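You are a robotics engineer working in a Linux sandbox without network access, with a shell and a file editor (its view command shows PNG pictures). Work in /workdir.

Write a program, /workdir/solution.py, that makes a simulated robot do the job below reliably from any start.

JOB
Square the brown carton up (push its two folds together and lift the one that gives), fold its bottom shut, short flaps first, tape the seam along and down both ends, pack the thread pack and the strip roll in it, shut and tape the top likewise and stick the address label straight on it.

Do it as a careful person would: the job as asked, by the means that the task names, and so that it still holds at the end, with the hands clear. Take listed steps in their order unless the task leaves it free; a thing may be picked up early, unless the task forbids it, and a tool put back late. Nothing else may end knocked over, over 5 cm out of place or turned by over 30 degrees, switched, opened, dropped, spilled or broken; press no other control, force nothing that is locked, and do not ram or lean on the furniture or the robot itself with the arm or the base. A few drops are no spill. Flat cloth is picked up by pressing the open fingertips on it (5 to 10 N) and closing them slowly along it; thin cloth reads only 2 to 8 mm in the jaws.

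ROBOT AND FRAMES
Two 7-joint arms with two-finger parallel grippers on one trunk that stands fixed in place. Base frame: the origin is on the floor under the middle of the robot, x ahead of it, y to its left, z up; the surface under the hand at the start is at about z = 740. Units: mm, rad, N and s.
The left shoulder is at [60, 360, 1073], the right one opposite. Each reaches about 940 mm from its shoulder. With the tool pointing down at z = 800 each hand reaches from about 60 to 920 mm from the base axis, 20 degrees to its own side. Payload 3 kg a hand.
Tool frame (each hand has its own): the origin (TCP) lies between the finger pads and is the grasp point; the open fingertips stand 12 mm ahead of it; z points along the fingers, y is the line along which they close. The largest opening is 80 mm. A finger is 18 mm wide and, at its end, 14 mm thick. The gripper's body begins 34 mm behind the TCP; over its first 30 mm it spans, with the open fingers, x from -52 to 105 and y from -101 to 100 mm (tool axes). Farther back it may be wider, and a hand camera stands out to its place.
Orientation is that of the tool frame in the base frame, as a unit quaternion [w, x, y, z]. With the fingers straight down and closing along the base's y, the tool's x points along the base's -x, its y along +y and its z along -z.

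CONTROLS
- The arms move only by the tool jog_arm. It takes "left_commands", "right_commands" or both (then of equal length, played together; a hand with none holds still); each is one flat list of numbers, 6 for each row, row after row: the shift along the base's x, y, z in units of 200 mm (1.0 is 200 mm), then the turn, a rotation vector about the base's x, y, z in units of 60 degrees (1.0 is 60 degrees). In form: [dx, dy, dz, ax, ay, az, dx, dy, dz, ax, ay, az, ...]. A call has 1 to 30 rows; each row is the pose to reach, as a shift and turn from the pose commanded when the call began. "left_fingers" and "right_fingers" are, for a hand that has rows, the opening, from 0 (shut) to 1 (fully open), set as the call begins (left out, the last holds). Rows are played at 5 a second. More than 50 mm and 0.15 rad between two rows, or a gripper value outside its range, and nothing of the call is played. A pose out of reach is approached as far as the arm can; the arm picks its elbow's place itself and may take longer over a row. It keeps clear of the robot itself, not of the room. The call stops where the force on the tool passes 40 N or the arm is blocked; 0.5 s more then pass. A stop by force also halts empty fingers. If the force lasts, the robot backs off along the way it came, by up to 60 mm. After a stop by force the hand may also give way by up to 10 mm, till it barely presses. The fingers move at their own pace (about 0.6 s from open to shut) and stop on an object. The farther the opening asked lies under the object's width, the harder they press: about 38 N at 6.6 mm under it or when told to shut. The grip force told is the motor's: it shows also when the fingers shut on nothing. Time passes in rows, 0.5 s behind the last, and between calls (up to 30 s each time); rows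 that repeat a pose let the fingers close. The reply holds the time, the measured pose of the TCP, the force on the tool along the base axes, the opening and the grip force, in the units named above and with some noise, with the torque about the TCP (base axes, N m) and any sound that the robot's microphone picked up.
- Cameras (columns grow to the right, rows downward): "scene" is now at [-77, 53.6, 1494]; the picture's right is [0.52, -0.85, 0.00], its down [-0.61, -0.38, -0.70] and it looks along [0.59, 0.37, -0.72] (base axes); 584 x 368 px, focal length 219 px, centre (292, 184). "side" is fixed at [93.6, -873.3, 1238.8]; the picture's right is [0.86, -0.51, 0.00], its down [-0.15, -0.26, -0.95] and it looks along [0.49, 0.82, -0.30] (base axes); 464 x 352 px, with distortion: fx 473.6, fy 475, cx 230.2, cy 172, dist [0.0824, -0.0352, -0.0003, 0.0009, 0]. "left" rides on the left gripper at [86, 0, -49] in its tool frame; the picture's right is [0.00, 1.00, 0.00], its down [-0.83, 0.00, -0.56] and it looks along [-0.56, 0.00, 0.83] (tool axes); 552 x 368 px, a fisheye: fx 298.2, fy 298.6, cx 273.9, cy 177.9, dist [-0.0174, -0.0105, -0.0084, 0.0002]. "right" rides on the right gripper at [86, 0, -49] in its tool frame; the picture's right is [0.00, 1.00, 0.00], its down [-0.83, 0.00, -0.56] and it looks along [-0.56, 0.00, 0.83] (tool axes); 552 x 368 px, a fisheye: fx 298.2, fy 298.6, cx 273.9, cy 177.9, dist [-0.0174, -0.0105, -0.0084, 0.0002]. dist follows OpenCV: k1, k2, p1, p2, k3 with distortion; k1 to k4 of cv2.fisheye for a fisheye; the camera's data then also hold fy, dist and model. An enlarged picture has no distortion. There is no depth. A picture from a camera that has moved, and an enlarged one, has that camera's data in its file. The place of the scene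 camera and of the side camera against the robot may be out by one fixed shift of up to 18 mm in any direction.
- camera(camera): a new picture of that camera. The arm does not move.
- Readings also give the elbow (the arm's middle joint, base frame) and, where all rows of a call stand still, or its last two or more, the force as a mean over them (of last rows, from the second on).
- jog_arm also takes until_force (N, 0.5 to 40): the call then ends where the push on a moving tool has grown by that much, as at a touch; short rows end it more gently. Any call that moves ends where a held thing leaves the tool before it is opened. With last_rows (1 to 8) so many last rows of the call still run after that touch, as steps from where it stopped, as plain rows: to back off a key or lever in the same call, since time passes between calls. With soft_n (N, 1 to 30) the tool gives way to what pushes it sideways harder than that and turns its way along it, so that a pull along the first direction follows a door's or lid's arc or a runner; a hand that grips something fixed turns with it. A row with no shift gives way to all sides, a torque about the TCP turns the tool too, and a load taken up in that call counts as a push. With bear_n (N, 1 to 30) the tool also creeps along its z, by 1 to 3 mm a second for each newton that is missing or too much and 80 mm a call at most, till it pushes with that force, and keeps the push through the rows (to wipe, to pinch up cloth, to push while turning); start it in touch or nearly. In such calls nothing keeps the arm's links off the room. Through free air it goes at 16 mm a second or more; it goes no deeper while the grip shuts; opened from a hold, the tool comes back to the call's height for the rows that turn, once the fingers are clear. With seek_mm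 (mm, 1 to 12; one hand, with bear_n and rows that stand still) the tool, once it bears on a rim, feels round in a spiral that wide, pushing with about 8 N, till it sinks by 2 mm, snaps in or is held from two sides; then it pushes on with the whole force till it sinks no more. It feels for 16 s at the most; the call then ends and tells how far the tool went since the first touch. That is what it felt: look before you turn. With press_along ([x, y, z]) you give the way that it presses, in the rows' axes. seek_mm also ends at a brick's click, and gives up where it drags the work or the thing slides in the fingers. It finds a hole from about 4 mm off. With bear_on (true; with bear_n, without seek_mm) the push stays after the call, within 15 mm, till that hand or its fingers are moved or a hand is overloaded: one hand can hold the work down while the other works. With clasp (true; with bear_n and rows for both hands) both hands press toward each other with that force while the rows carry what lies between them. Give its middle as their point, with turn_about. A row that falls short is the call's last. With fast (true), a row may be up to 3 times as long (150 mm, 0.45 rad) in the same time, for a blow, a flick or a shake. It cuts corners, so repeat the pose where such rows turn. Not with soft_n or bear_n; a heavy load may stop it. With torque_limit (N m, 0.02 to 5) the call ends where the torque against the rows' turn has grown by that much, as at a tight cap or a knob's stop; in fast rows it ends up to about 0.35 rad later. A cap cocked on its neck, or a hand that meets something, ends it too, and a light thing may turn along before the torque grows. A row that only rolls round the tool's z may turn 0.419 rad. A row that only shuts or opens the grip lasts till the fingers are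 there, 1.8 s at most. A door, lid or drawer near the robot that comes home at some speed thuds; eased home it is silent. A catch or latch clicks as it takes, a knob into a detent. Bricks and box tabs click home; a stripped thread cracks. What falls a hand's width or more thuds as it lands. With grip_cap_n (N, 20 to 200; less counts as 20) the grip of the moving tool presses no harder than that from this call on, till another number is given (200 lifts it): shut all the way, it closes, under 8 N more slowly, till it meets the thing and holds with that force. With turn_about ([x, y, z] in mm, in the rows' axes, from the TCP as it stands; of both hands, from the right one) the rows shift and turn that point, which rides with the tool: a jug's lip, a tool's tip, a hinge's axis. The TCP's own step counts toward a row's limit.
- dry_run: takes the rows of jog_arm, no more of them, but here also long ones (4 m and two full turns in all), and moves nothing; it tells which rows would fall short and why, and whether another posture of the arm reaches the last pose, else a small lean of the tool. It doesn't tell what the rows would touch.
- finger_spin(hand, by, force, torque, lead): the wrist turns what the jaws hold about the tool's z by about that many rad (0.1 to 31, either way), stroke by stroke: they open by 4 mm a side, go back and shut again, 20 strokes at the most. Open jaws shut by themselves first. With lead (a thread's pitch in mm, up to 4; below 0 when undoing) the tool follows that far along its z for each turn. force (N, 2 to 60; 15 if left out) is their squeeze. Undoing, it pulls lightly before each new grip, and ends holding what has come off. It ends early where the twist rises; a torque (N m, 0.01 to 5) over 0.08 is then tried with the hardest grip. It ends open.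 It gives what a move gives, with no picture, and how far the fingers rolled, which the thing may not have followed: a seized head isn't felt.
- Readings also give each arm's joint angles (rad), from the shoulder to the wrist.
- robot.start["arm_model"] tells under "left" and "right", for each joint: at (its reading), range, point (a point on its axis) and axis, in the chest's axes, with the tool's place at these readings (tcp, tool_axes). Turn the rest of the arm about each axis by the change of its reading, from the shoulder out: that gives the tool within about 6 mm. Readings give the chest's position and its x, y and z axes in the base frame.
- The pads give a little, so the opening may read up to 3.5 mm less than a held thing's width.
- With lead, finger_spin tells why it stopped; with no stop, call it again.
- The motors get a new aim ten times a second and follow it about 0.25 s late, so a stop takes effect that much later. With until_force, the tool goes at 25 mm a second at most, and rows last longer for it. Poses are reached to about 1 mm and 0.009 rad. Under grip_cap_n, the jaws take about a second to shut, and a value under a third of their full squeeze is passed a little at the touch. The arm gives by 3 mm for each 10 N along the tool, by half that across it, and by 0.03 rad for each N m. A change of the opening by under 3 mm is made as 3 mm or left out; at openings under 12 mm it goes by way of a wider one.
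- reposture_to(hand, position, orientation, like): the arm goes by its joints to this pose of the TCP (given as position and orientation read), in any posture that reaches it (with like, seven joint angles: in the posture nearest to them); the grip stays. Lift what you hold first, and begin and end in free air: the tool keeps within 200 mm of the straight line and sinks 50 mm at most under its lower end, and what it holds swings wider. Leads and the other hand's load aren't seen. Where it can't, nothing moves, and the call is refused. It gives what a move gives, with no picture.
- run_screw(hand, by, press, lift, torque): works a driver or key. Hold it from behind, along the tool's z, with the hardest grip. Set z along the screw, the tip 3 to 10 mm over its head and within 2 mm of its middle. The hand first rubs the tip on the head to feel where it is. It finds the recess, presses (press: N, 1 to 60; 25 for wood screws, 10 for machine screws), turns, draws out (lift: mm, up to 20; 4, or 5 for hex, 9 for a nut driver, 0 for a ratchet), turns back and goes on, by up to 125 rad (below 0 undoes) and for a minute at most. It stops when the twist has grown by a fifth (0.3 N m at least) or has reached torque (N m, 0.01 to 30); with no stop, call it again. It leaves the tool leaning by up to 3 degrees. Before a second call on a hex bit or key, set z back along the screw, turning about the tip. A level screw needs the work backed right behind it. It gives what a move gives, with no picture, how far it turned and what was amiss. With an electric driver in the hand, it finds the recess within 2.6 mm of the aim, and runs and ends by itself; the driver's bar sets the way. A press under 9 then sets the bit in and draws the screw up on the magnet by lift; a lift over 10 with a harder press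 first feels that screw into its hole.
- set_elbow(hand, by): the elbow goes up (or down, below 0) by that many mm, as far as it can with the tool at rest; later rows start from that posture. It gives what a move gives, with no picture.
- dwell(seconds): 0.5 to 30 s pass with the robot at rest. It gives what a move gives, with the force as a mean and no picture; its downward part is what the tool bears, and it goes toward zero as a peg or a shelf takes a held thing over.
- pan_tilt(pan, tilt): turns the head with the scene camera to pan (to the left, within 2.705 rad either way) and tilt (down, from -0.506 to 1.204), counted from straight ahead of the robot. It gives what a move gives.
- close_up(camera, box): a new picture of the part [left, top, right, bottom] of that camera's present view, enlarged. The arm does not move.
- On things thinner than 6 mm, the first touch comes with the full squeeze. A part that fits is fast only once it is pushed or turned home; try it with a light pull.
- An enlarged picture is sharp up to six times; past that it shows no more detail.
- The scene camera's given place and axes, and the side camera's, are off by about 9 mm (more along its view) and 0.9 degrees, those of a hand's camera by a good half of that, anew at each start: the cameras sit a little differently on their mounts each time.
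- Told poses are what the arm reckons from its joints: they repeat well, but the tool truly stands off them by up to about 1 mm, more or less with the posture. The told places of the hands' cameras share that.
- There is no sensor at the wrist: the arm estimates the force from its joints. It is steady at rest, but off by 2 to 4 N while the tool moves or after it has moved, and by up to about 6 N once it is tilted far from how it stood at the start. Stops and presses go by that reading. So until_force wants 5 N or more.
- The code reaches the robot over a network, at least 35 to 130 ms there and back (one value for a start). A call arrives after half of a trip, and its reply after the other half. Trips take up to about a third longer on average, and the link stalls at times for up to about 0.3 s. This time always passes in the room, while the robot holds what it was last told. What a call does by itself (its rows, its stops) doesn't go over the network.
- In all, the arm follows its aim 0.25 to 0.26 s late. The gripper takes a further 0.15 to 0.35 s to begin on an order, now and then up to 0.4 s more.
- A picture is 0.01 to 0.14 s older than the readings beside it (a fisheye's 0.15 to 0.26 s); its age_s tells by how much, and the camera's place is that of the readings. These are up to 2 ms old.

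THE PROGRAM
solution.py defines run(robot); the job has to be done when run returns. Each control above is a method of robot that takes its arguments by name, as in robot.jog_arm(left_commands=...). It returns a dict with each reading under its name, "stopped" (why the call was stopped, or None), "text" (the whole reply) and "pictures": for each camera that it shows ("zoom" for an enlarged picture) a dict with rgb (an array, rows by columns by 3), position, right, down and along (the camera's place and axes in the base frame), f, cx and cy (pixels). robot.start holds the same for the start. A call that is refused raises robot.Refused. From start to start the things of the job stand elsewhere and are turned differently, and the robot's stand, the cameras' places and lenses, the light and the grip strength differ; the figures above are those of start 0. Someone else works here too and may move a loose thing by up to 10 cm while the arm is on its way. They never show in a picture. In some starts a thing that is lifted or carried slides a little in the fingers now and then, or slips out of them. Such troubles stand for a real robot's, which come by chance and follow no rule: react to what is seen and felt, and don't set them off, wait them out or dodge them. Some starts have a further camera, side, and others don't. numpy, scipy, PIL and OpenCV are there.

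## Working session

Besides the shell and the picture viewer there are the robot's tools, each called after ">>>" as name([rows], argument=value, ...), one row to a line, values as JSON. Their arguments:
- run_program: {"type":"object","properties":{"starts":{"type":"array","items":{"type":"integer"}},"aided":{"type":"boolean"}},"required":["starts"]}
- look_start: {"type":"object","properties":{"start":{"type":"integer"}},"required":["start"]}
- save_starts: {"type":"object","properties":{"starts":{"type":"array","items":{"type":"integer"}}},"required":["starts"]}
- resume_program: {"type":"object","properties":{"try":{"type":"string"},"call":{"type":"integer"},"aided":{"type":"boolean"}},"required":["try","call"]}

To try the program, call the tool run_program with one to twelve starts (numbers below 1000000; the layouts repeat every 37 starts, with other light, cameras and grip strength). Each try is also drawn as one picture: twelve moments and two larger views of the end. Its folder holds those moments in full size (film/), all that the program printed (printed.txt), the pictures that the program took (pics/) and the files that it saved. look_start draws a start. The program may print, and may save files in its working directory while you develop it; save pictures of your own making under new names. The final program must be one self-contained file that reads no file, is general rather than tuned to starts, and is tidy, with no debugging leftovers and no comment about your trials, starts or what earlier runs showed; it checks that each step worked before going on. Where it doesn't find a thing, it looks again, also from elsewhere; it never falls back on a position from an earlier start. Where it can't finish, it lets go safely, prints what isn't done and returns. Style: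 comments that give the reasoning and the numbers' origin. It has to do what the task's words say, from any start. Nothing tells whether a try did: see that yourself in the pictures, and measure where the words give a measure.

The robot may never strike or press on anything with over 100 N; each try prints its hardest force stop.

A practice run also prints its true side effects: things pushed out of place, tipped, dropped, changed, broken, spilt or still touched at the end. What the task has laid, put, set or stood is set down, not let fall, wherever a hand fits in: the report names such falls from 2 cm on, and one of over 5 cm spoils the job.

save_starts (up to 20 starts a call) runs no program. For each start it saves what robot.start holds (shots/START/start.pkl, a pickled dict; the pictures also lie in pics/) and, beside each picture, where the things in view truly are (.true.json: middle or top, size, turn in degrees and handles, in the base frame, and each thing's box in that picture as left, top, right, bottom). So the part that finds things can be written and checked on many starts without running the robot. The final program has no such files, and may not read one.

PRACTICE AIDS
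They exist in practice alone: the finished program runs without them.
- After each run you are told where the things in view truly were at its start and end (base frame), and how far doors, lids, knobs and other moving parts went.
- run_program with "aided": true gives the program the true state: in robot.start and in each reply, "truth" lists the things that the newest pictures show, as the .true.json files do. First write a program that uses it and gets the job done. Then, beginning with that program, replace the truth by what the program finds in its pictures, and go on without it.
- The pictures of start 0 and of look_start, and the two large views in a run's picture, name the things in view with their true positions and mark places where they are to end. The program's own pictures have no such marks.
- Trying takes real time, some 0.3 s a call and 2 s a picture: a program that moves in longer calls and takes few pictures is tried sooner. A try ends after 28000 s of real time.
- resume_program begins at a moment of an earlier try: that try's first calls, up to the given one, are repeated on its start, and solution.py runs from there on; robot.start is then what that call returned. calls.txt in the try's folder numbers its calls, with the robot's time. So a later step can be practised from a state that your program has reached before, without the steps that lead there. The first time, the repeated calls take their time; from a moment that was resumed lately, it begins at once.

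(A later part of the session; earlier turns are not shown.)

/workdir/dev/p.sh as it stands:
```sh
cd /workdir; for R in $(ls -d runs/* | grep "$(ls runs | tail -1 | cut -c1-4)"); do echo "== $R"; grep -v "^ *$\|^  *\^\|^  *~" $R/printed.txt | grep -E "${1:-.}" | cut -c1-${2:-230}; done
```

>>> run_program(starts=[14,22,26,32,2,13], aided=true)

```text
start 14: the program ran to its end; ended at 726 s after 458 calls; force stops 0; side effects: none; picture: runs/080_start14/film.png
truly, at the start (base frame, mm): brown carton middle [636.0, 53.0, 742.0], turned -67.0 degrees; thread pack middle [633.0, 261.0, 765.0], turned 146.0 degrees; brown carton inside top [600.0, 37.0, 813.0], turned -67.0 degrees; strip roll middle [536.0, 391.0, 765.0], turned -3.0 degrees; address label middle [789.0, 267.0, 815.0], turned -63.0 degrees; brown carton back bottom flap middle [615.0, -108.0, 751.0], turned to 0.0 degrees (shut 90.0, open 0.0); brown carton right bottom flap middle [630.0, -134.0, 744.0], turned to -0.0 degrees (shut 90.0, open 0.0); brown carton back wall middle [690.0, -76.0, 751.0], turned to 178.0 degrees (shut 90.0, open 0.0); brown carton front bottom flap middle [561.0, 21.0, 742.0], turned to 0.0 degrees (shut 90.0, open 0.0); brown carton left bottom flap middle [553.0, 51.0, 748.0], turned to 0.0 degrees (shut 90.0, open 0.0); brown carton right wall middle [702.0, -104.0, 744.0], turned to 2.0 degrees (shut 90.0, open 0.0); brown carton left wall middle [625.0, 80.0, 748.0], turned to 2.0 degrees (shut 90.0, open 0.0); brown carton back top flap middle [765.0, -45.0, 751.0], turned to 0.0 degrees (shut 90.0, open 0.0); brown carton right top flap middle [773.0, -74.0, 744.0], turned to -0.0 degrees (shut 90.0, open 0.0); brown carton left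 top flap middle [696.0, 110.0, 748.0], turned to 0.0 degrees (shut 90.0, open 0.0); brown carton front top flap middle [711.0, 84.0, 742.0], turned to 0.0 degrees (shut 90.0, open 0.0)
truly, at the end (base frame, mm): thread pack middle [656.0, 372.0, 765.0], turned 179.0 degrees; brown carton inside top [412.0, 175.0, 813.0], turned -90.0 degrees; strip roll middle [540.0, 404.0, 765.0], turned 11.0 degrees; address label middle [789.0, 267.0, 815.0], turned -63.0 degrees; red tape gun middle [532.0, -332.0, 767.0], turned -166.0 degrees; brown carton left top flap middle [529.0, 205.0, 748.0], turned to 0.2 degrees (shut 90.0, open 0.0)
truly, parts that move: brown carton back bottom flap turns from 90 (shut) to 0 (open) degrees: 0 at the start, 0 to 0.5 on the way, 0.4 at the end; brown carton right bottom flap turns from 90 (shut) to 0 (open) degrees: -0 at the start, -0 to -0 on the way, -0 at the end; brown carton back wall turns from 90 (shut) to 0 (open) degrees: 178 at the start, 178 to 178 on the way, 178 at the end; brown carton front bottom flap turns from 90 (shut) to 0 (open) degrees: 0 at the start, 0 to 0.1 on the way, 0.1 at the end; brown carton left bottom flap turns from 90 (shut) to 0 (open) degrees: 0 at the start, 0 to 0 on the way, 0 at the end; brown carton right wall turns from 90 (shut) to 0 (open) degrees: 2 at the start, 2 to 2 on the way, 2 at the end; brown carton left wall turns from 90 (shut) to 0 (open) degrees: 2 at the start, 2 to 2 on the way, 2 at the end; brown carton back top flap turns from 90 (shut) to 0 (open) degrees: 0 at the start, 0 to 0 on the way, 0 at the end
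                                                                                                                                                                                                                                                                                                                                                                                                                                                                                                                                                                                                                                                                                                                                                                                                                                                                                                                                                                                                                                                                                                                                                                                                                                                                                                                                                                                                                                                                                                                                                                                                                                                                                                                                                                                                                                                                                                                                                                                                                                                                                                                                                                                                                                                                                                                                                                                                                                                                                                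                                                                                   END @ 458 ey 369

start 22: the program ran to its end; ended at 800 s after 433 calls; force stops 0; side effects: none; picture: runs/080_start22/film.png
truly, at the start (base frame, mm): brown carton middle [723.0, 24.0, 742.0], turned -90.0 degrees; thread pack middle [601.0, 247.0, 765.0], turned 115.0 degrees; brown carton inside top [683.0, 24.0, 813.0], turned -90.0 degrees; strip roll middle [772.0, 213.0, 765.0], turned 8.0 degrees; address label middle [815.0, 361.0, 815.0], turned -81.0 degrees; brown carton back wall middle [722.0, -116.0, 751.0], turned to 178.0 degrees (shut 90.0, open 0.0); brown carton back bottom flap middle [641.0, -116.0, 751.0], turned to 0.0 degrees (shut 90.0, open 0.0); brown carton right wall middle [722.0, -146.0, 744.0], turned to 2.0 degrees (shut 90.0, open 0.0); brown carton right bottom flap middle [645.0, -146.0, 744.0], turned to -0.0 degrees (shut 90.0, open 0.0); brown carton back top flap middle [804.0, -116.0, 751.0], turned to 0.0 degrees (shut 90.0, open 0.0); brown carton right top flap middle [800.0, -146.0, 744.0], turned to -0.0 degrees (shut 90.0, open 0.0); brown carton front bottom flap middle [641.0, 24.0, 742.0], turned to 0.0 degrees (shut 90.0, open 0.0); brown carton left wall middle [723.0, 54.0, 748.0], turned to 2.0 degrees (shut 90.0, open 0.0); brown carton left bottom flap middle [645.0, 54.0, 748.0], turned to 0.0 degrees (shut 90.0, open 0.0); red tape gun middle [684.0, -318.0, 769.0], turned 12.0 degrees; brown carton front top flap middle [804.0, 24.0, 742.0], turned to 0.0 degrees (shut 90.0, open 0.0)
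truly, at the end (base frame, mm): brown carton middle [455.0, 173.0, 742.0], turned -90.0 degrees; thread pack middle [696.0, 296.0, 765.0], turned 180.0 degrees; brown carton inside top [415.0, 173.0, 813.0], turned -90.0 degrees; strip roll middle [772.0, 213.0, 765.0], turned 8.0 degrees; address label middle [815.0, 361.0, 815.0], turned -81.0 degrees; brown carton left bottom flap middle [377.0, 203.0, 748.0], turned to 0.0 degrees (shut 90.0, open 0.0); brown carton left wall middle [455.0, 203.0, 748.0], turned to 2.0 degrees (shut 90.0, open 0.0); brown carton front bottom flap middle [374.0, 173.0, 742.0], turned to 0.1 degrees (shut 90.0, open 0.0); brown carton left top flap middle [532.0, 204.0, 748.0], turned to 0.0 degrees (shut 90.0, open 0.0); brown carton front top flap middle [536.0, 173.0, 742.0], turned to 0.0 degrees (shut 90.0, open 0.0); red tape gun middle [684.0, -318.0, 769.0], turned 12.0 degrees
truly, parts that move: brown carton back wall turns from 90 (shut) to 0 (open) degrees: 178 at the start, 178 to 178 on the way, 178 at the end; brown carton back bottom flap turns from 90 (shut) to 0 (open) degrees: 0 at the start, 0 to 0 on the way, 0 at the end; brown carton right wall turns from 90 (shut) to 0 (open) degrees: 2 at the start, 2 to 2 on the way, 2 at the end; brown carton right bottom flap turns from 90 (shut) to 0 (open) degrees: -0 at the start, -0 to -0 on the way, -0 at the end; brown carton back top flap turns from 90 (shut) to 0 (open) degrees: 0 at the start, 0 to 0 on the way, 0 at the end; brown carton right top flap turns from 90 (shut) to 0 (open) degrees: -0 at the start, -0 to -0 on the way, -0 at the end; brown carton front bottom flap turns from 90 (shut) to 0 (open) degrees: 0 at the start, 0 to 0.1 on the way, 0.1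 at the end; brown carton left wall turns from 90 (shut) to 0 (open) degrees: 2 at the start, 2 to 2 on the way, 2 at the end
                                                                                                                                                                                                                                                                                                                                                                                                                                                                                                                                                                                                                                                                                                                                                                                                                                                                                                                                                                                                                                                                                                                                                                                                                                                                                                                                                                                                                                                                                                                                                                                                                                                                                                                                                                                                                                                                                                                                                                                                                                                                                                                                                                                                                                                                                                                                                                  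                                                                                                                                                                                                                 END @ 433 ey 398

start 26: the program ran to its end; ended at 306 s after 223 calls; force stops 0; side effects: none; picture: runs/080_start26/film.png
truly, at the start (base frame, mm): thread pack middle [592.0, 269.0, 765.0], turned 63.0 degrees; brown carton inside top [530.0, 75.0, 813.0], turned -151.0 degrees; strip roll middle [412.0, 242.0, 765.0], turned -154.0 degrees; address label middle [726.0, 273.0, 815.0], turned -117.0 degrees; brown carton back top flap middle [466.0, -99.0, 751.0], turned to 0.0 degrees (shut 90.0, open 0.0); brown carton back wall middle [427.0, -27.0, 751.0], turned to 178.0 degrees (shut 90.0, open 0.0); brown carton right top flap middle [438.0, -110.0, 744.0], turned to -0.0 degrees (shut 90.0, open 0.0); brown carton right wall middle [400.0, -42.0, 744.0], turned to 2.0 degrees (shut 90.0, open 0.0); brown carton front top flap middle [588.0, -31.0, 742.0], turned to 0.0 degrees (shut 90.0, open 0.0); brown carton back bottom flap middle [388.0, 44.0, 751.0], turned to 0.0 degrees (shut 90.0, open 0.0); brown carton left top flap middle [613.0, -13.0, 748.0], turned to 0.0 degrees (shut 90.0, open 0.0); brown carton right bottom flap middle [363.0, 26.0, 744.0], turned to -0.0 degrees (shut 90.0, open 0.0); brown carton left wall middle [576.0, 55.0, 748.0], turned to 2.0 degrees (shut 90.0, open 0.0); brown carton front bottom flap middle [510.0, 111.0, 742.0], turned to 0.0 degrees (shut 90.0, open 0.0); brown carton left bottom flap middle [538.0, 122.0, 748.0], turned to 0.0 degrees (shut 90.0, open 0.0); label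 feeder middle [749.0, 261.0, 777.0], turned -117.0 degrees
truly, at the end (base frame, mm): thread pack middle [636.0, 314.0, 765.0], turned 63.0 degrees; brown carton inside top [530.0, 75.0, 813.0], turned -151.0 degrees; strip roll middle [412.0, 242.0, 765.0], turned -154.0 degrees; address label middle [726.0, 273.0, 815.0], turned -117.0 degrees; red tape gun middle [501.0, -285.0, 789.0], turned -112.0 degrees; label feeder middle [749.0, 261.0, 777.0], turned -117.0 degrees
truly, parts that move: brown carton back top flap turns from 90 (shut) to 0 (open) degrees: 0 at the start, 0 to 0 on the way, 0 at the end; brown carton back wall turns from 90 (shut) to 0 (open) degrees: 178 at the start, 178 to 178 on the way, 178 at the end; brown carton right top flap turns from 90 (shut) to 0 (open) degrees: -0 at the start, -0 to -0 on the way, -0 at the end; brown carton right wall turns from 90 (shut) to 0 (open) degrees: 2 at the start, 2 to 2 on the way, 2 at the end; brown carton front top flap turns from 90 (shut) to 0 (open) degrees: 0 at the start, 0 to 0 on the way, 0 at the end; brown carton back bottom flap turns from 90 (shut) to 0 (open) degrees: 0 at the start, 0 to 0 on the way, 0 at the end; brown carton left top flap turns from 90 (shut) to 0 (open) degrees: 0 at the start, 0 to 0 on the way, 0 at the end; brown carton right bottom flap turns from 90 (shut) to 0 (open) degrees: -0 at the start, -0 to -0 on the way, -0 at the end
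                                                                                                                                                                                                                                                                                                                                                                                                                                                                                                                                                                                                                                                                                                                                                                                                                                                                                                                                                                                                                                                                                                                                                                                                                                                                                                                                                                                                                                                                                                                                                                                                                                                                                                                                                                                                                                                                                                                                                                                                                                                                                                                                                                                                                                                                                                                                                                                                                                                                                                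                                                                                   END @ 223 ey 361

start 32: the program ran to its end; ended at 1096 s after 687 calls; force stops 0; side effects: none; picture: runs/080_start32/film.png
truly, at the start (base frame, mm): brown carton middle [725.0, 93.0, 742.0], turned -109.0 degrees; thread pack middle [754.0, 388.0, 765.0], turned 20.0 degrees; brown carton inside top [688.0, 106.0, 813.0], turned -109.0 degrees; strip roll middle [545.0, 310.0, 765.0], turned -95.0 degrees; address label middle [927.0, 294.0, 815.0], turned -86.0 degrees; brown carton back wall middle [680.0, -40.0, 751.0], turned to 178.0 degrees (shut 90.0, open 0.0); brown carton back top flap middle [757.0, -66.0, 751.0], turned to 0.0 degrees (shut 90.0, open 0.0); brown carton right bottom flap middle [597.0, -43.0, 744.0], turned to -0.0 degrees (shut 90.0, open 0.0); brown carton back bottom flap middle [603.0, -13.0, 751.0], turned to 0.0 degrees (shut 90.0, open 0.0); red tape gun middle [794.0, -326.0, 769.0], turned 12.0 degrees; brown carton front top flap middle [802.0, 67.0, 742.0], turned to 0.0 degrees (shut 90.0, open 0.0); brown carton front bottom flap middle [648.0, 119.0, 742.0], turned to 0.0 degrees (shut 90.0, open 0.0); brown carton left wall middle [735.0, 121.0, 748.0], turned to 2.0 degrees (shut 90.0, open 0.0); brown carton left top flap middle [808.0, 96.0, 748.0], turned to 0.0 degrees (shut 90.0, open 0.0); brown carton left bottom flap middle [662.0, 146.0, 748.0], turned to 0.0 degrees (shut 90.0, open 0.0); carton leaflet middle [1034.0, -5.0, 873.0], turned -90.0 degrees
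truly, at the end (base frame, mm): brown carton middle [452.0, 174.0, 742.0], turned -90.0 degrees; thread pack middle [754.0, 388.0, 765.0], turned 20.0 degrees; brown carton inside top [413.0, 174.0, 813.0], turned -90.0 degrees; strip roll middle [544.0, 404.0, 765.0], turned -77.0 degrees; address label middle [927.0, 294.0, 815.0], turned -86.0 degrees; brown carton left bottom flap middle [374.0, 204.0, 748.0], turned to 0.3 degrees (shut 90.0, open 0.0); brown carton left wall middle [452.0, 204.0, 748.0], turned to 2.0 degrees (shut 90.0, open 0.0); brown carton front bottom flap middle [371.0, 174.0, 742.0], turned to 0.1 degrees (shut 90.0, open 0.0); brown carton left top flap middle [529.0, 205.0, 748.0], turned to 0.0 degrees (shut 90.0, open 0.0); brown carton front top flap middle [533.0, 175.0, 742.0], turned to 0.1 degrees (shut 90.0, open 0.0)
truly, parts that move: brown carton back wall turns from 90 (shut) to 0 (open) degrees: 178 at the start, 178 to 178 on the way, 178 at the end; brown carton back top flap turns from 90 (shut) to 0 (open) degrees: 0 at the start, 0 to 0 on the way, 0 at the end; brown carton right bottom flap turns from 90 (shut) to 0 (open) degrees: -0 at the start, -0 to -0 on the way, -0 at the end; brown carton back bottom flap turns from 90 (shut) to 0 (open) degrees: 0 at the start, 0 to 0 on the way, 0 at the end; brown carton front top flap turns from 90 (shut) to 0 (open) degrees: 0 at the start, 0 to 0.1 on the way, 0.1 at the end; brown carton front bottom flap turns from 90 (shut) to 0 (open) degrees: 0 at the start, 0 to 0.1 on the way, 0.1 at the end; brown carton left wall turns from 90 (shut) to 0 (open) degrees: 2 at the start, 2 to 2 on the way, 2 at the end; brown carton left top flap turns from 90 (shut) to 0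 (open) degrees: 0 at the start, 0 to 0 on the way, 0 at the end
                                                                                                                                                                                                                                                                                                                                                                                                                                                                                                                                                                                                                                                                                                                                                                                                                                                                                                                                                                                                                                                                                                                                                                                                                                                                                                                                                                                                                                                                                                                                                                                                                                                                                                                                                                                                                                                                                                                                                                                                                                                                                                                                                                                                                                                                                                                                                                                                                               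                                                                                                                                                    END @ 687 ey 404

start 2: the program ran to its end; ended at 950 s after 536 calls; force stops 0; side effects: none; picture: runs/080_start2/film.png
truly, at the start (base frame, mm): brown carton middle [547.0, 21.0, 742.0], turned -129.0 degrees; thread pack middle [590.0, 222.0, 765.0], turned -59.0 degrees; brown carton inside top [516.0, 46.0, 813.0], turned -129.0 degrees; strip roll middle [719.0, 98.0, 765.0], turned 25.0 degrees; address label middle [749.0, 266.0, 815.0], turned -120.0 degrees; brown carton back top flap middle [523.0, -139.0, 751.0], turned to 0.0 degrees (shut 90.0, open 0.0); brown carton right top flap middle [501.0, -160.0, 744.0], turned to -0.0 degrees (shut 90.0, open 0.0); brown carton front top flap middle [610.0, -30.0, 742.0], turned to 0.0 degrees (shut 90.0, open 0.0); brown carton left top flap middle [626.0, -4.0, 748.0], turned to 0.0 degrees (shut 90.0, open 0.0); carton leaflet middle [894.0, -76.0, 873.0], turned -90.0 degrees; brown carton back wall middle [459.0, -88.0, 751.0], turned to 178.0 degrees (shut 90.0, open 0.0); label feeder middle [771.0, 252.0, 777.0], turned -120.0 degrees; brown carton right wall middle [440.0, -111.0, 744.0], turned to 2.0 degrees (shut 90.0, open 0.0); brown carton left wall middle [566.0, 45.0, 748.0], turned to 2.0 degrees (shut 90.0, open 0.0); red tape gun middle [768.0, -380.0, 769.0], turned -1.0 degrees; brown carton left bottom flap middle [506.0, 93.0, 748.0], turned to 0.0 degrees (shut 90.0, open 0.0)
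truly, at the end (base frame, mm): brown carton middle [451.0, 172.0, 742.0], turned -91.0 degrees; thread pack middle [636.0, 344.0, 765.0], turned 0.0 degrees; brown carton inside top [411.0, 173.0, 813.0], turned -91.0 degrees; strip roll middle [719.0, 98.0, 765.0], turned 25.0 degrees; address label middle [749.0, 266.0, 815.0], turned -120.0 degrees; brown carton left bottom flap middle [374.0, 204.0, 748.0], turned to 0.4 degrees (shut 90.0, open 0.0); brown carton left wall middle [451.0, 202.0, 748.0], turned to 2.0 degrees (shut 90.0, open 0.0); brown carton front bottom flap middle [370.0, 174.0, 742.0], turned to 0.0 degrees (shut 90.0, open 0.0); brown carton left top flap middle [529.0, 201.0, 748.0], turned to 0.0 degrees (shut 90.0, open 0.0); brown carton front top flap middle [532.0, 171.0, 742.0], turned to 0.0 degrees (shut 90.0, open 0.0)
truly, parts that move: brown carton back top flap turns from 90 (shut) to 0 (open) degrees: 0 at the start, 0 to 0.4 on the way, 0.4 at the end; brown carton right top flap turns from 90 (shut) to 0 (open) degrees: -0 at the start, -0 to -0 on the way, -0 at the end; brown carton front top flap turns from 90 (shut) to 0 (open) degrees: 0 at the start, 0 to 0 on the way, 0 at the end; brown carton left top flap turns from 90 (shut) to 0 (open) degrees: 0 at the start, 0 to 0 on the way, 0 at the end; brown carton back wall turns from 90 (shut) to 0 (open) degrees: 178 at the start, 178 to 178 on the way, 178 at the end; brown carton right wall turns from 90 (shut) to 0 (open) degrees: 2 at the start, 2 to 2 on the way, 2 at the end; brown carton left wall turns from 90 (shut) to 0 (open) degrees: 2 at the start, 2 to 2 on the way, 2 at the end; brown carton left bottom flap turns from 90 (shut) to 0 (open) degrees: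 0 at the start, 0 to 0.4 on the way, 0.4 at the end
                                                                                                                                                                                                                                                                                                                                                                                                                                                                                                                                                                                                                                                                                                                                                                                                                                                                                                                                                                                                                                                                                                                                                                                                                                                                                                                                                                                                                                                                                                                                                                                                                                                                                                                                                                                                                                                                                                                                                                                                                                                                                                                                                                                                                                                                                                                                                                                                                                           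                                                                                                                                        END @ 536 ey 364

start 13: the program ran to its end; ended at 858 s after 526 calls; force stops 0; side effects: none; picture: runs/080_start13/film.png
truly, at the start (base frame, mm): thread pack middle [460.0, 223.0, 765.0], turned -54.0 degrees; brown carton inside top [538.0, 18.0, 813.0], turned -122.0 degrees; strip roll middle [413.0, 332.0, 765.0], turned 22.0 degrees; address label middle [726.0, 297.0, 815.0], turned -100.0 degrees; brown carton back bottom flap middle [428.0, -78.0, 751.0], turned to 0.0 degrees (shut 90.0, open 0.0); brown carton back wall middle [497.0, -121.0, 751.0], turned to 178.0 degrees (shut 90.0, open 0.0); brown carton right bottom flap middle [415.0, -105.0, 744.0], turned to -0.0 degrees (shut 90.0, open 0.0); brown carton right wall middle [481.0, -147.0, 744.0], turned to 2.0 degrees (shut 90.0, open 0.0); brown carton front bottom flap middle [503.0, 40.0, 742.0], turned to 0.0 degrees (shut 90.0, open 0.0); brown carton left bottom flap middle [522.0, 64.0, 748.0], turned to 0.0 degrees (shut 90.0, open 0.0); brown carton left wall middle [588.0, 22.0, 748.0], turned to 2.0 degrees (shut 90.0, open 0.0); brown carton back top flap middle [566.0, -165.0, 751.0], turned to 0.0 degrees (shut 90.0, open 0.0); brown carton right top flap middle [546.0, -188.0, 744.0], turned to -0.0 degrees (shut 90.0, open 0.0); brown carton front top flap middle [641.0, -47.0, 742.0], turned to 0.0 degrees (shut 90.0, open 0.0); brown carton left top flap middle [653.0, -19.0, 748.0], turned to 0.0 degrees (shut 90.0, open 0.0); red tape gun middle [523.0, -324.0, 769.0], turned -14.0 degrees
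truly, at the end (base frame, mm): thread pack middle [554.0, 396.0, 765.0], turned 0.0 degrees; brown carton inside top [412.0, 176.0, 813.0], turned -91.0 degrees; strip roll middle [614.0, 308.0, 765.0], turned 40.0 degrees; address label middle [726.0, 297.0, 815.0], turned -100.0 degrees; red tape gun middle [487.0, -331.0, 789.0], turned -134.0 degrees; brown carton left top flap middle [529.0, 203.0, 748.0], turned to 0.0 degrees (shut 90.0, open 0.0); label feeder middle [752.0, 292.0, 777.0], turned -100.0 degrees
truly, parts that move: brown carton back bottom flap turns from 90 (shut) to 0 (open) degrees: 0 at the start, 0 to 0 on the way, 0 at the end; brown carton back wall turns from 90 (shut) to 0 (open) degrees: 178 at the start, 178 to 178 on the way, 178 at the end; brown carton right bottom flap turns from 90 (shut) to 0 (open) degrees: -0 at the start, -0 to -0 on the way, -0 at the end; brown carton right wall turns from 90 (shut) to 0 (open) degrees: 2 at the start, 2 to 2 on the way, 2 at the end; brown carton front bottom flap turns from 90 (shut) to 0 (open) degrees: 0 at the start, 0 to 0.1 on the way, 0 at the end; brown carton left bottom flap turns from 90 (shut) to 0 (open) degrees: 0 at the start, 0 to 0.4 on the way, 0.4 at the end; brown carton left wall turns from 90 (shut) to 0 (open) degrees: 2 at the start, 2 to 2 on the way, 2 at the end; brown carton back top flap turns from 90 (shut) to 0 (open) degrees: 0 at the start, 0 to 0.4 on the way, 0.4 at the end
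                                                                                                                                                                                                                                                                                                                                                                                                                                                                                                                                                                                                                                                                                                                                                                                                                                                                                                                                                                                                                                                                                                                                                                                                                                                                                                                                                                                                                                                                                                                                                                                                                                                                                                                                                                                                                                                                                                                                                                                                                                                                                                                                                                                                                                                                                                                                                                                                                                                                                                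                                                                                   END @ 526 ey 381
```

```bash
cd /workdir; sh dev/p.sh "FAILED|SLIP|REFUSED|POSTURE|ELBOW|LOOP 9|END|gun.*tilt[1-9]|gun None|leant|blocked" 200 | sed 's/   */ /g'; sh dev/p.sh "seat" 30 | awk '/==/{printf "\n%s ",$2;next}{printf "%d/%d ",$3,$4}'
```

```text
== runs/080_start13
 #456 SLIP right [ 499.8 -254.6 846. ] [ 0. 0.3 -1. ] after 9.8 s
 #472 SLIP right [ 499.6 -249.6 805.2] [ 0. -0. -1.] after 5.3 s
 #488 SLIP right [ 500.1 -379.8 965.7] [-0. 1. -0.] after 9.0 s
 #493 spot tape gun None lie0 tilt90 share 0.21 
 #502 spot tape gun None lie0 tilt90 share 0.24 
 #516 spot tape gun None lie0 tilt90 share 0.13 
FAILED after the tape gun isn't to be seen @ 526
 
== runs/080_start14
 #155 SLIP left [538.4 329.6 978.3] [ 0. -0. -1.] after 5.2 s
 #224 SLIP right [ 500.1 -302.9 933. ] [-0. 0.8 -0.6] after 12.8 s
 #420 POSTURE right [0.46, 0.37, -0.61, 1.91, 1.67, 1.79, 1.35] [0.182, 0.429, -0.527, 2.047, 1.461, 1.932, 0.883]
 #421 SLIP right [ 597.8 -301.3 1030.1] [-0. 1. -0.] after 15.2 s
 #425 spot tape gun None lie0 tilt176 share 0.96 
 #434 spot tape gun None lie0 tilt176 share 0.96 
 #448 spot tape gun None lie0 tilt176 share 0.96 
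FAILED after the tape gun isn't to be seen @ 458
 
== runs/080_start2
 #147 POSTURE right [0.46, 0.37, -0.61, 1.91, 1.67, 1.79, 1.35] [0.257, 0.408, -0.524, 1.986, 1.543, 1.878, 1.079]
 #148 SLIP right [ 628. -258.8 1065.5] [-0. 1. -0.] after 14.6 s
 #232 SLIP right [ 588.7 -395.3 805.1] [ 0. -0. -1.] after 5.5 s
 #470 SLIP right [ 500.7 -255.3 848.2] [-0. 0.3 -1. ] after 29.7 s
 #517 SLIP right [ 499.8 -251.3 822.5] [-0. 0.1 -1. ] after 30.8 s
LOOP 9 @ 536
 
== runs/080_start22
LOOP 9 @ 433
 
== runs/080_start26
 #60 POSTURE left [-0.0, -0.0, 0.18, 2.32, 0.0, 0.82, 0.18] [0.346, -0.003, -0.166, 2.328, 0.005, 0.815, 0.178]
FAILED draw the flat carton to the work place the thread pack can't be picked up @ 136
 #185 SLIP right [ 500.5 -379.1 965.5] [-0. 1. -0.] after 13.2 s
 #190 spot tape gun None lie0 tilt90 share 0.27 
 #199 spot tape gun None lie0 tilt90 share 0.23 
 #213 spot tape gun None lie0 tilt90 share 0.25 
FAILED after the tape gun isn't to be seen @ 223
 
== runs/080_start32
 #108 ELBOW [361.0, 403.9, 1192.1] [653.0, 115.7, 763.3]
 #259 SLIP right [ 499.8 -249.7 805.5] [ 0. -0. -1.] after 7.2 s
 #331 SLIP right [ 580.9 -351.7 806.2] [-0. -0. -1.] after 36.9 s
 #531 SLIP right [ 500.3 -250.9 814.2] [-0. 0.1 -1. ] after 30.1 s
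 #602 SLIP right [ 499.9 -250.5 804.3] [ 0. 0. -1.] after 34.0 s
LOOP 9 @ 687
 

runs/080_start13 183/139 179/138 179/137 175/135 181/138 177/136 182/138 177/136 180/137 176/135 185/141 181/138 181/138 177/136 180/137 176/136 181/138 177/136 104/79 169/141 169/140 
runs/080_start14 205/148 204/149 209/151 205/147 171/118 207/153 180/125 163/123 149/105 206/151 184/128 163/123 175/121 209/157 
runs/080_start2 187/140 185/139 181/138 189/142 185/140 189/142 186/140 182/138 184/139 180/136 187/141 183/139 186/140 0/99 186/141 183/138 186/140 182/139 187/140 183/139 190/143 185/141 186/140 182/138 
runs/080_start22 151/116 146/114 151/115 146/114 153/117 148/115 153/117 148/116 152/116 148/114 149/115 145/113 151/116 147/115 151/116 147/114 150/115 146/113 150/115 146/113 
runs/080_start26 173/131 171/131 172/130 
runs/080_start32 150/115 147/115 149/114 147/114 150/114 150/115 146/114 149/114 146/114 149/114 147/114 148/113 145/113 151/115 148/115 151/115 148/115 149/113 146/113 99/74 92/75 
```

```bash
cd /workdir; grep -v "^ *$\|^  *\^\|^  *~\|File" runs/080_start26/printed.txt | sed -n '/edge/,/FAILED/p' | cut -c1-130 | head -34; for s in 14 13 32 2; do echo == $s; grep -E "seat|SLIP|LOOP|spot tape" runs/080_start$s/printed.txt | sed 's/||.*//' | cut -c1-110 | awk '/SLIP/{c=7} c>0{print;c--}' | head -24; done
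```

```text
  #38 edge 0.0 wall 536.0 || btf:0 rtf:0
  #42 spot tape gun [ 684.2 -373.5   -6.7] lie0 tilt0 share 0.98 err [ 1.5  0.3 -0.7]
  #46 spot tape gun [ 684.  -373.9   -6.7] lie0 tilt0 share 0.99 err [ 1.4 -0.1 -0.7]
  #51 spot address label [727.8 273.3 -26.9] lie0 tilt0 share 0.88 err [1.8 0.3 0.1]
  #55 spot address label [728.  272.8 -26.8] lie0 tilt0 share 0.82 err [ 2.  -0.2  0.2]
  #59 spot thread pack [593.3 269.2  62.8] lie0 tilt0 share 1.00 err [ 1.3  0.2 -0.2]
  #60 POSTURE left [-0.0, -0.0, 0.18, 2.32, 0.0, 0.82, 0.18] [0.346, -0.003, -0.166, 2.328, 0.005, 0.815, 0.178]
  #63 spot thread pack [593.8 269.1  62.8] lie0 tilt0 share 1.00 err [ 1.8  0.1 -0.2]
  #67 spot strip roll [413.9 242.7   4.1] lie0 tilt0 share 1.00 err [1.9 0.7 0. ]
  #71 spot carton [491.8   7.8 -61.7] lie0 tiltNone share 0.81 
  #78 spot thread pack [593.6 269.   62.8] lie0 tilt0 share 1.00 err [ 1.6  0.  -0.2]
  #82 spot thread pack None lie0 tilt0 share 0.03 
  #87 spot thread pack [638.6 314.3  62.8] lie0 tilt0 share 1.00 err [ 2.6  0.3 -0.2]
  #91 spot thread pack [638.1 314.1  62.6] lie0 tilt0 share 1.00 err [ 2.1  0.1 -0.4]
  #95 spot thread pack [637.6 315.5  62.8] lie0 tilt0 share 1.00 err [ 1.6  1.5 -0.2]
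  #101 spot thread pack [638.3 314.1  62.6] lie0 tilt0 share 1.00 err [ 2.3  0.1 -0.4]
  #105 spot thread pack [637.8 315.5  62.8] lie0 tilt0 share 1.00 err [ 1.8  1.5 -0.2]
  #111 spot thread pack [638.2 313.9  62.6] lie0 tilt0 share 1.00 err [ 2.2 -0.1 -0.4]
  #115 spot thread pack [637.8 315.7  62.8] lie0 tilt0 share 1.00 err [ 1.8  1.7 -0.2]
  #121 spot thread pack [638.3 314.2  62.6] lie0 tilt0 share 1.00 err [ 2.3  0.2 -0.4]
  #125 spot thread pack [637.7 315.5  62.8] lie0 tilt0 share 1.00 err [ 1.7  1.5 -0.2]
  #131 spot thread pack [638.3 314.   62.7] lie0 tilt0 share 1.00 err [ 2.3  0.  -0.3]
  #135 spot thread pack [637.8 315.5  62.8] lie0 tilt0 share 1.00 err [ 1.8  1.5 -0.2]
Traceback (most recent call last):
<run_path>.Trouble: the thread pack can't be picked up
FAILED draw the flat carton to the work place the thread pack can't be picked up @ 136
== 14
  #155 SLIP left [538.4 329.6 978.3] [ 0. -0. -1.] after 5.2 s
  #212 spot tape gun [ 687.  -424.3   15.1] lie0 tilt0 share 0.98 err [0.7 1.2 1.1]
  #216 spot tape gun [ 687.4 -425.1   14.7] lie0 tilt0 share 0.96 err [1.1 0.4 0.7]
  #221 seat 205.0 148.75 
  #224 SLIP right [ 500.1 -302.9  933. ] [-0.   0.8 -0.6] after 12.8 s
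  #229 spot tape gun [ 436.8 -262.3  -62.9] lie0 tilt0 share 0.89 err [ 0.4 -1.4  0.1]
  #233 spot tape gun [ 436.2 -261.2  -63. ] lie0 tilt0 share 0.96 err [-0.2 -0.3 -0. ]
  #237 spot tape gun [ 436.  -261.5  -62.5] lie0 tilt0 share 0.95 err [-0.5 -0.6  0.5]
  #242 seat 204.75 149.525 
  #246 seat 209.7 151.475 
LOOP 0 @ 256
  #421 SLIP right [ 597.8 -301.3 1030.1] [-0.  1. -0.] after 15.2 s
  #425 spot tape gun None lie0 tilt176 share 0.96 
  #434 spot tape gun None lie0 tilt176 share 0.96 
  #448 spot tape gun None lie0 tilt176 share 0.96 
    job.rest(); job.fetch_gun(); arms.call("dwell", seconds=8); job.return_gun(); print("LOOP", i, "@", DEV["n
== 13
  #456 SLIP right [ 499.8 -254.6  846. ] [ 0.   0.3 -1. ] after 9.8 s
  #461 spot tape gun [ 503.7 -239.   -91.9] lie0 tilt0 share 0.90 err [-0.4 -1.   0.1]
  #465 spot tape gun [ 504.4 -237.4  -91.6] lie0 tilt0 share 0.90 err [0.4 0.5 0.4]
  #470 seat 169.25 141.3 
  #472 SLIP right [ 499.6 -249.6  805.2] [ 0. -0. -1.] after 5.3 s
  #477 spot tape gun [ 487.4 -239.1  -93.2] lie0 tilt0 share 0.89 err [-0.6 -1.2 -0.2]
  #481 spot tape gun [ 487.8 -237.3  -92.9] lie0 tilt0 share 0.88 err [-0.3  0.6  0.1]
  #486 seat 169.15 140.975 
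  #488 SLIP right [ 500.1 -379.8  965.7] [-0.  1. -0.] after 9.0 s
  #493 spot tape gun None lie0 tilt90 share 0.21 
  #502 spot tape gun None lie0 tilt90 share 0.24 
  #516 spot tape gun None lie0 tilt90 share 0.13 
    job.rest(); job.fetch_gun(); arms.call("dwell", seconds=8); job.return_gun(); print("LOOP", i, "@", DEV["n
== 32
  #259 SLIP right [ 499.8 -249.7  805.5] [ 0. -0. -1.] after 7.2 s
  #264 spot tape gun [ 506.2 -278.1   15.6] lie0 tilt0 share 0.74 err [-1.6  0.5 -0.4]
  #268 spot tape gun [ 502.3 -280.    15.5] lie0 tilt0 share 0.93 err [-5.5 -1.4 -0.5]
  #273 spot tape gun [ 506.3 -279.1   15.8] lie0 tilt0 share 0.93 err [-1.5 -0.5 -0.2]
  #277 spot tape gun [ 502.6 -280.1   15.6] lie0 tilt0 share 0.92 err [-5.3 -1.5 -0.4]
  #282 seat 150.175 115.825 
  #287 seat 146.55 114.3 
  #331 SLIP right [ 580.9 -351.7  806.2] [-0. -0. -1.] after 36.9 s
  #336 spot tape gun [ 543.7 -359.    10.8] lie0 tilt0 share 0.99 err [-1.3 -0.7 -0.2]
  #340 spot tape gun [ 543.5 -359.    10.9] lie0 tilt0 share 0.94 err [-1.5 -0.7 -0.1]
  #344 spot tape gun [ 538.5 -359.7   10.7] lie0 tilt0 share 0.83 err [-6.5 -1.4 -0.3]
  #349 spot tape gun [ 543.2 -359.    10.8] lie0 tilt0 share 0.94 err [-1.8 -0.7 -0.2]
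  #353 spot tape gun [ 538.4 -359.6   10.7] lie0 tilt0 share 0.86 err [-6.6 -1.3 -0.3]
LOOP 3 @ 363
  #531 SLIP right [ 500.3 -250.9  814.2] [-0.   0.1 -1. ] after 30.1 s
  #536 spot tape gun [ 479.1 -248.2  -89.6] lie0 tilt0 share 0.94 err [-1.9 -1.2 -0.6]
  #540 spot tape gun [ 480.1 -242.3  -89.3] lie0 tilt0 share 0.92 err [-0.9  4.7 -0.3]
  #545 spot tape gun [ 478.6 -248.   -89.7] lie0 tilt0 share 0.95 err [-2.4 -1.  -0.7]
  #549 spot tape gun [ 480.1 -242.5  -89.3] lie0 tilt0 share 0.93 err [-0.9  4.5 -0.3]
  #554 spot tape gun [ 478.8 -248.   -89.8] lie0 tilt0 share 0.96 err [-2.2 -1.  -0.8]
  #558 spot tape gun [ 479.9 -242.7  -89.3] lie0 tilt0 share 0.91 err [-1.1  4.3 -0.3]
  #602 SLIP right [ 499.9 -250.5  804.3] [ 0.  0. -1.] after 34.0 s
  #607 spot tape gun [ 481.5 -267.9  -56.5] lie0 tilt0 share 0.94 err [-1.8 -0.5 -0.5]
  #611 spot tape gun [ 479.3 -263.6  -56.3] lie0 tilt0 share 0.92 err [-4.   3.9 -0.3]
== 2
  #148 SLIP right [ 628.  -258.8 1065.5] [-0.  1. -0.] after 14.6 s
  #152 spot tape gun [ 598.1 -167.2  159.7] lie1 tilt0 share 0.55 err [ 14.1 -48.9 -39.3]
  #156 spot tape gun [ 581.2 -118.5  198.8] lie1 tilt0 share 0.89 err [-2.8 -0.3 -0.2]
  #160 spot tape gun [ 581.1 -118.7  198.2] lie1 tilt0 share 0.90 err [-3.  -0.4 -0.8]
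  #164 spot tape gun [ 582.1 -119.9  198.6] lie1 tilt0 share 0.79 err [-2.  -1.6 -0.4]
  #169 seat 185.05 139.975 
  #175 seat 181.725 138.725 
  #232 SLIP right [ 588.7 -395.3  805.1] [ 0. -0. -1.] after 5.5 s
  #237 spot tape gun [ 678.5 -410.1   -1.4] lie0 tilt0 share 0.97 err [-0.5 -0.1 -0.4]
  #241 spot tape gun [ 679.5 -409.9   -1.4] lie0 tilt0 share 0.98 err [ 0.5  0.1 -0.4]
  #245 spot tape gun [ 680.  -409.8   -1.4] lie0 tilt0 share 0.95 err [ 1.   0.2 -0.4]
  #250 seat 186.725 140.625 
  #255 seat 182.35 138.775 
LOOP 2 @ 265
  #470 SLIP right [ 500.7 -255.3  848.2] [-0.   0.3 -1. ] after 29.7 s
  #475 spot tape gun [ 446.  -231.9  -78.6] lie0 tilt0 share 0.89 err [-0.6 -1.1 -0.6]
  #479 spot tape gun [ 446.  -231.6  -78.7] lie0 tilt0 share 0.90 err [-0.6 -0.8 -0.7]
  #483 spot tape gun [ 447.3 -231.5  -78.4] lie0 tilt0 share 0.96 err [ 0.7 -0.7 -0.4]
LOOP 8 @ 493
  #499 spot tape gun [ 730.9 -395.4   -0.9] lie0 tilt0 share 0.98 err [0.9 0.6 0.1]
  #503 spot tape gun [ 731.5 -394.8   -1.1] lie0 tilt0 share 0.96 err [ 1.6  1.2 -0.1]
  #517 SLIP right [ 499.8 -251.3  822.5] [-0.   0.1 -1. ] after 30.8 s
  #522 spot tape gun [ 473.9 -234.1  -93.5] lie0 tilt0 share 0.89 err [-1.2 -1.2 -0.5]
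  #526 spot tape gun [ 475.4 -234.   -93.3] lie0 tilt0 share 0.94 err [ 0.3 -1.1 -0.3]
```

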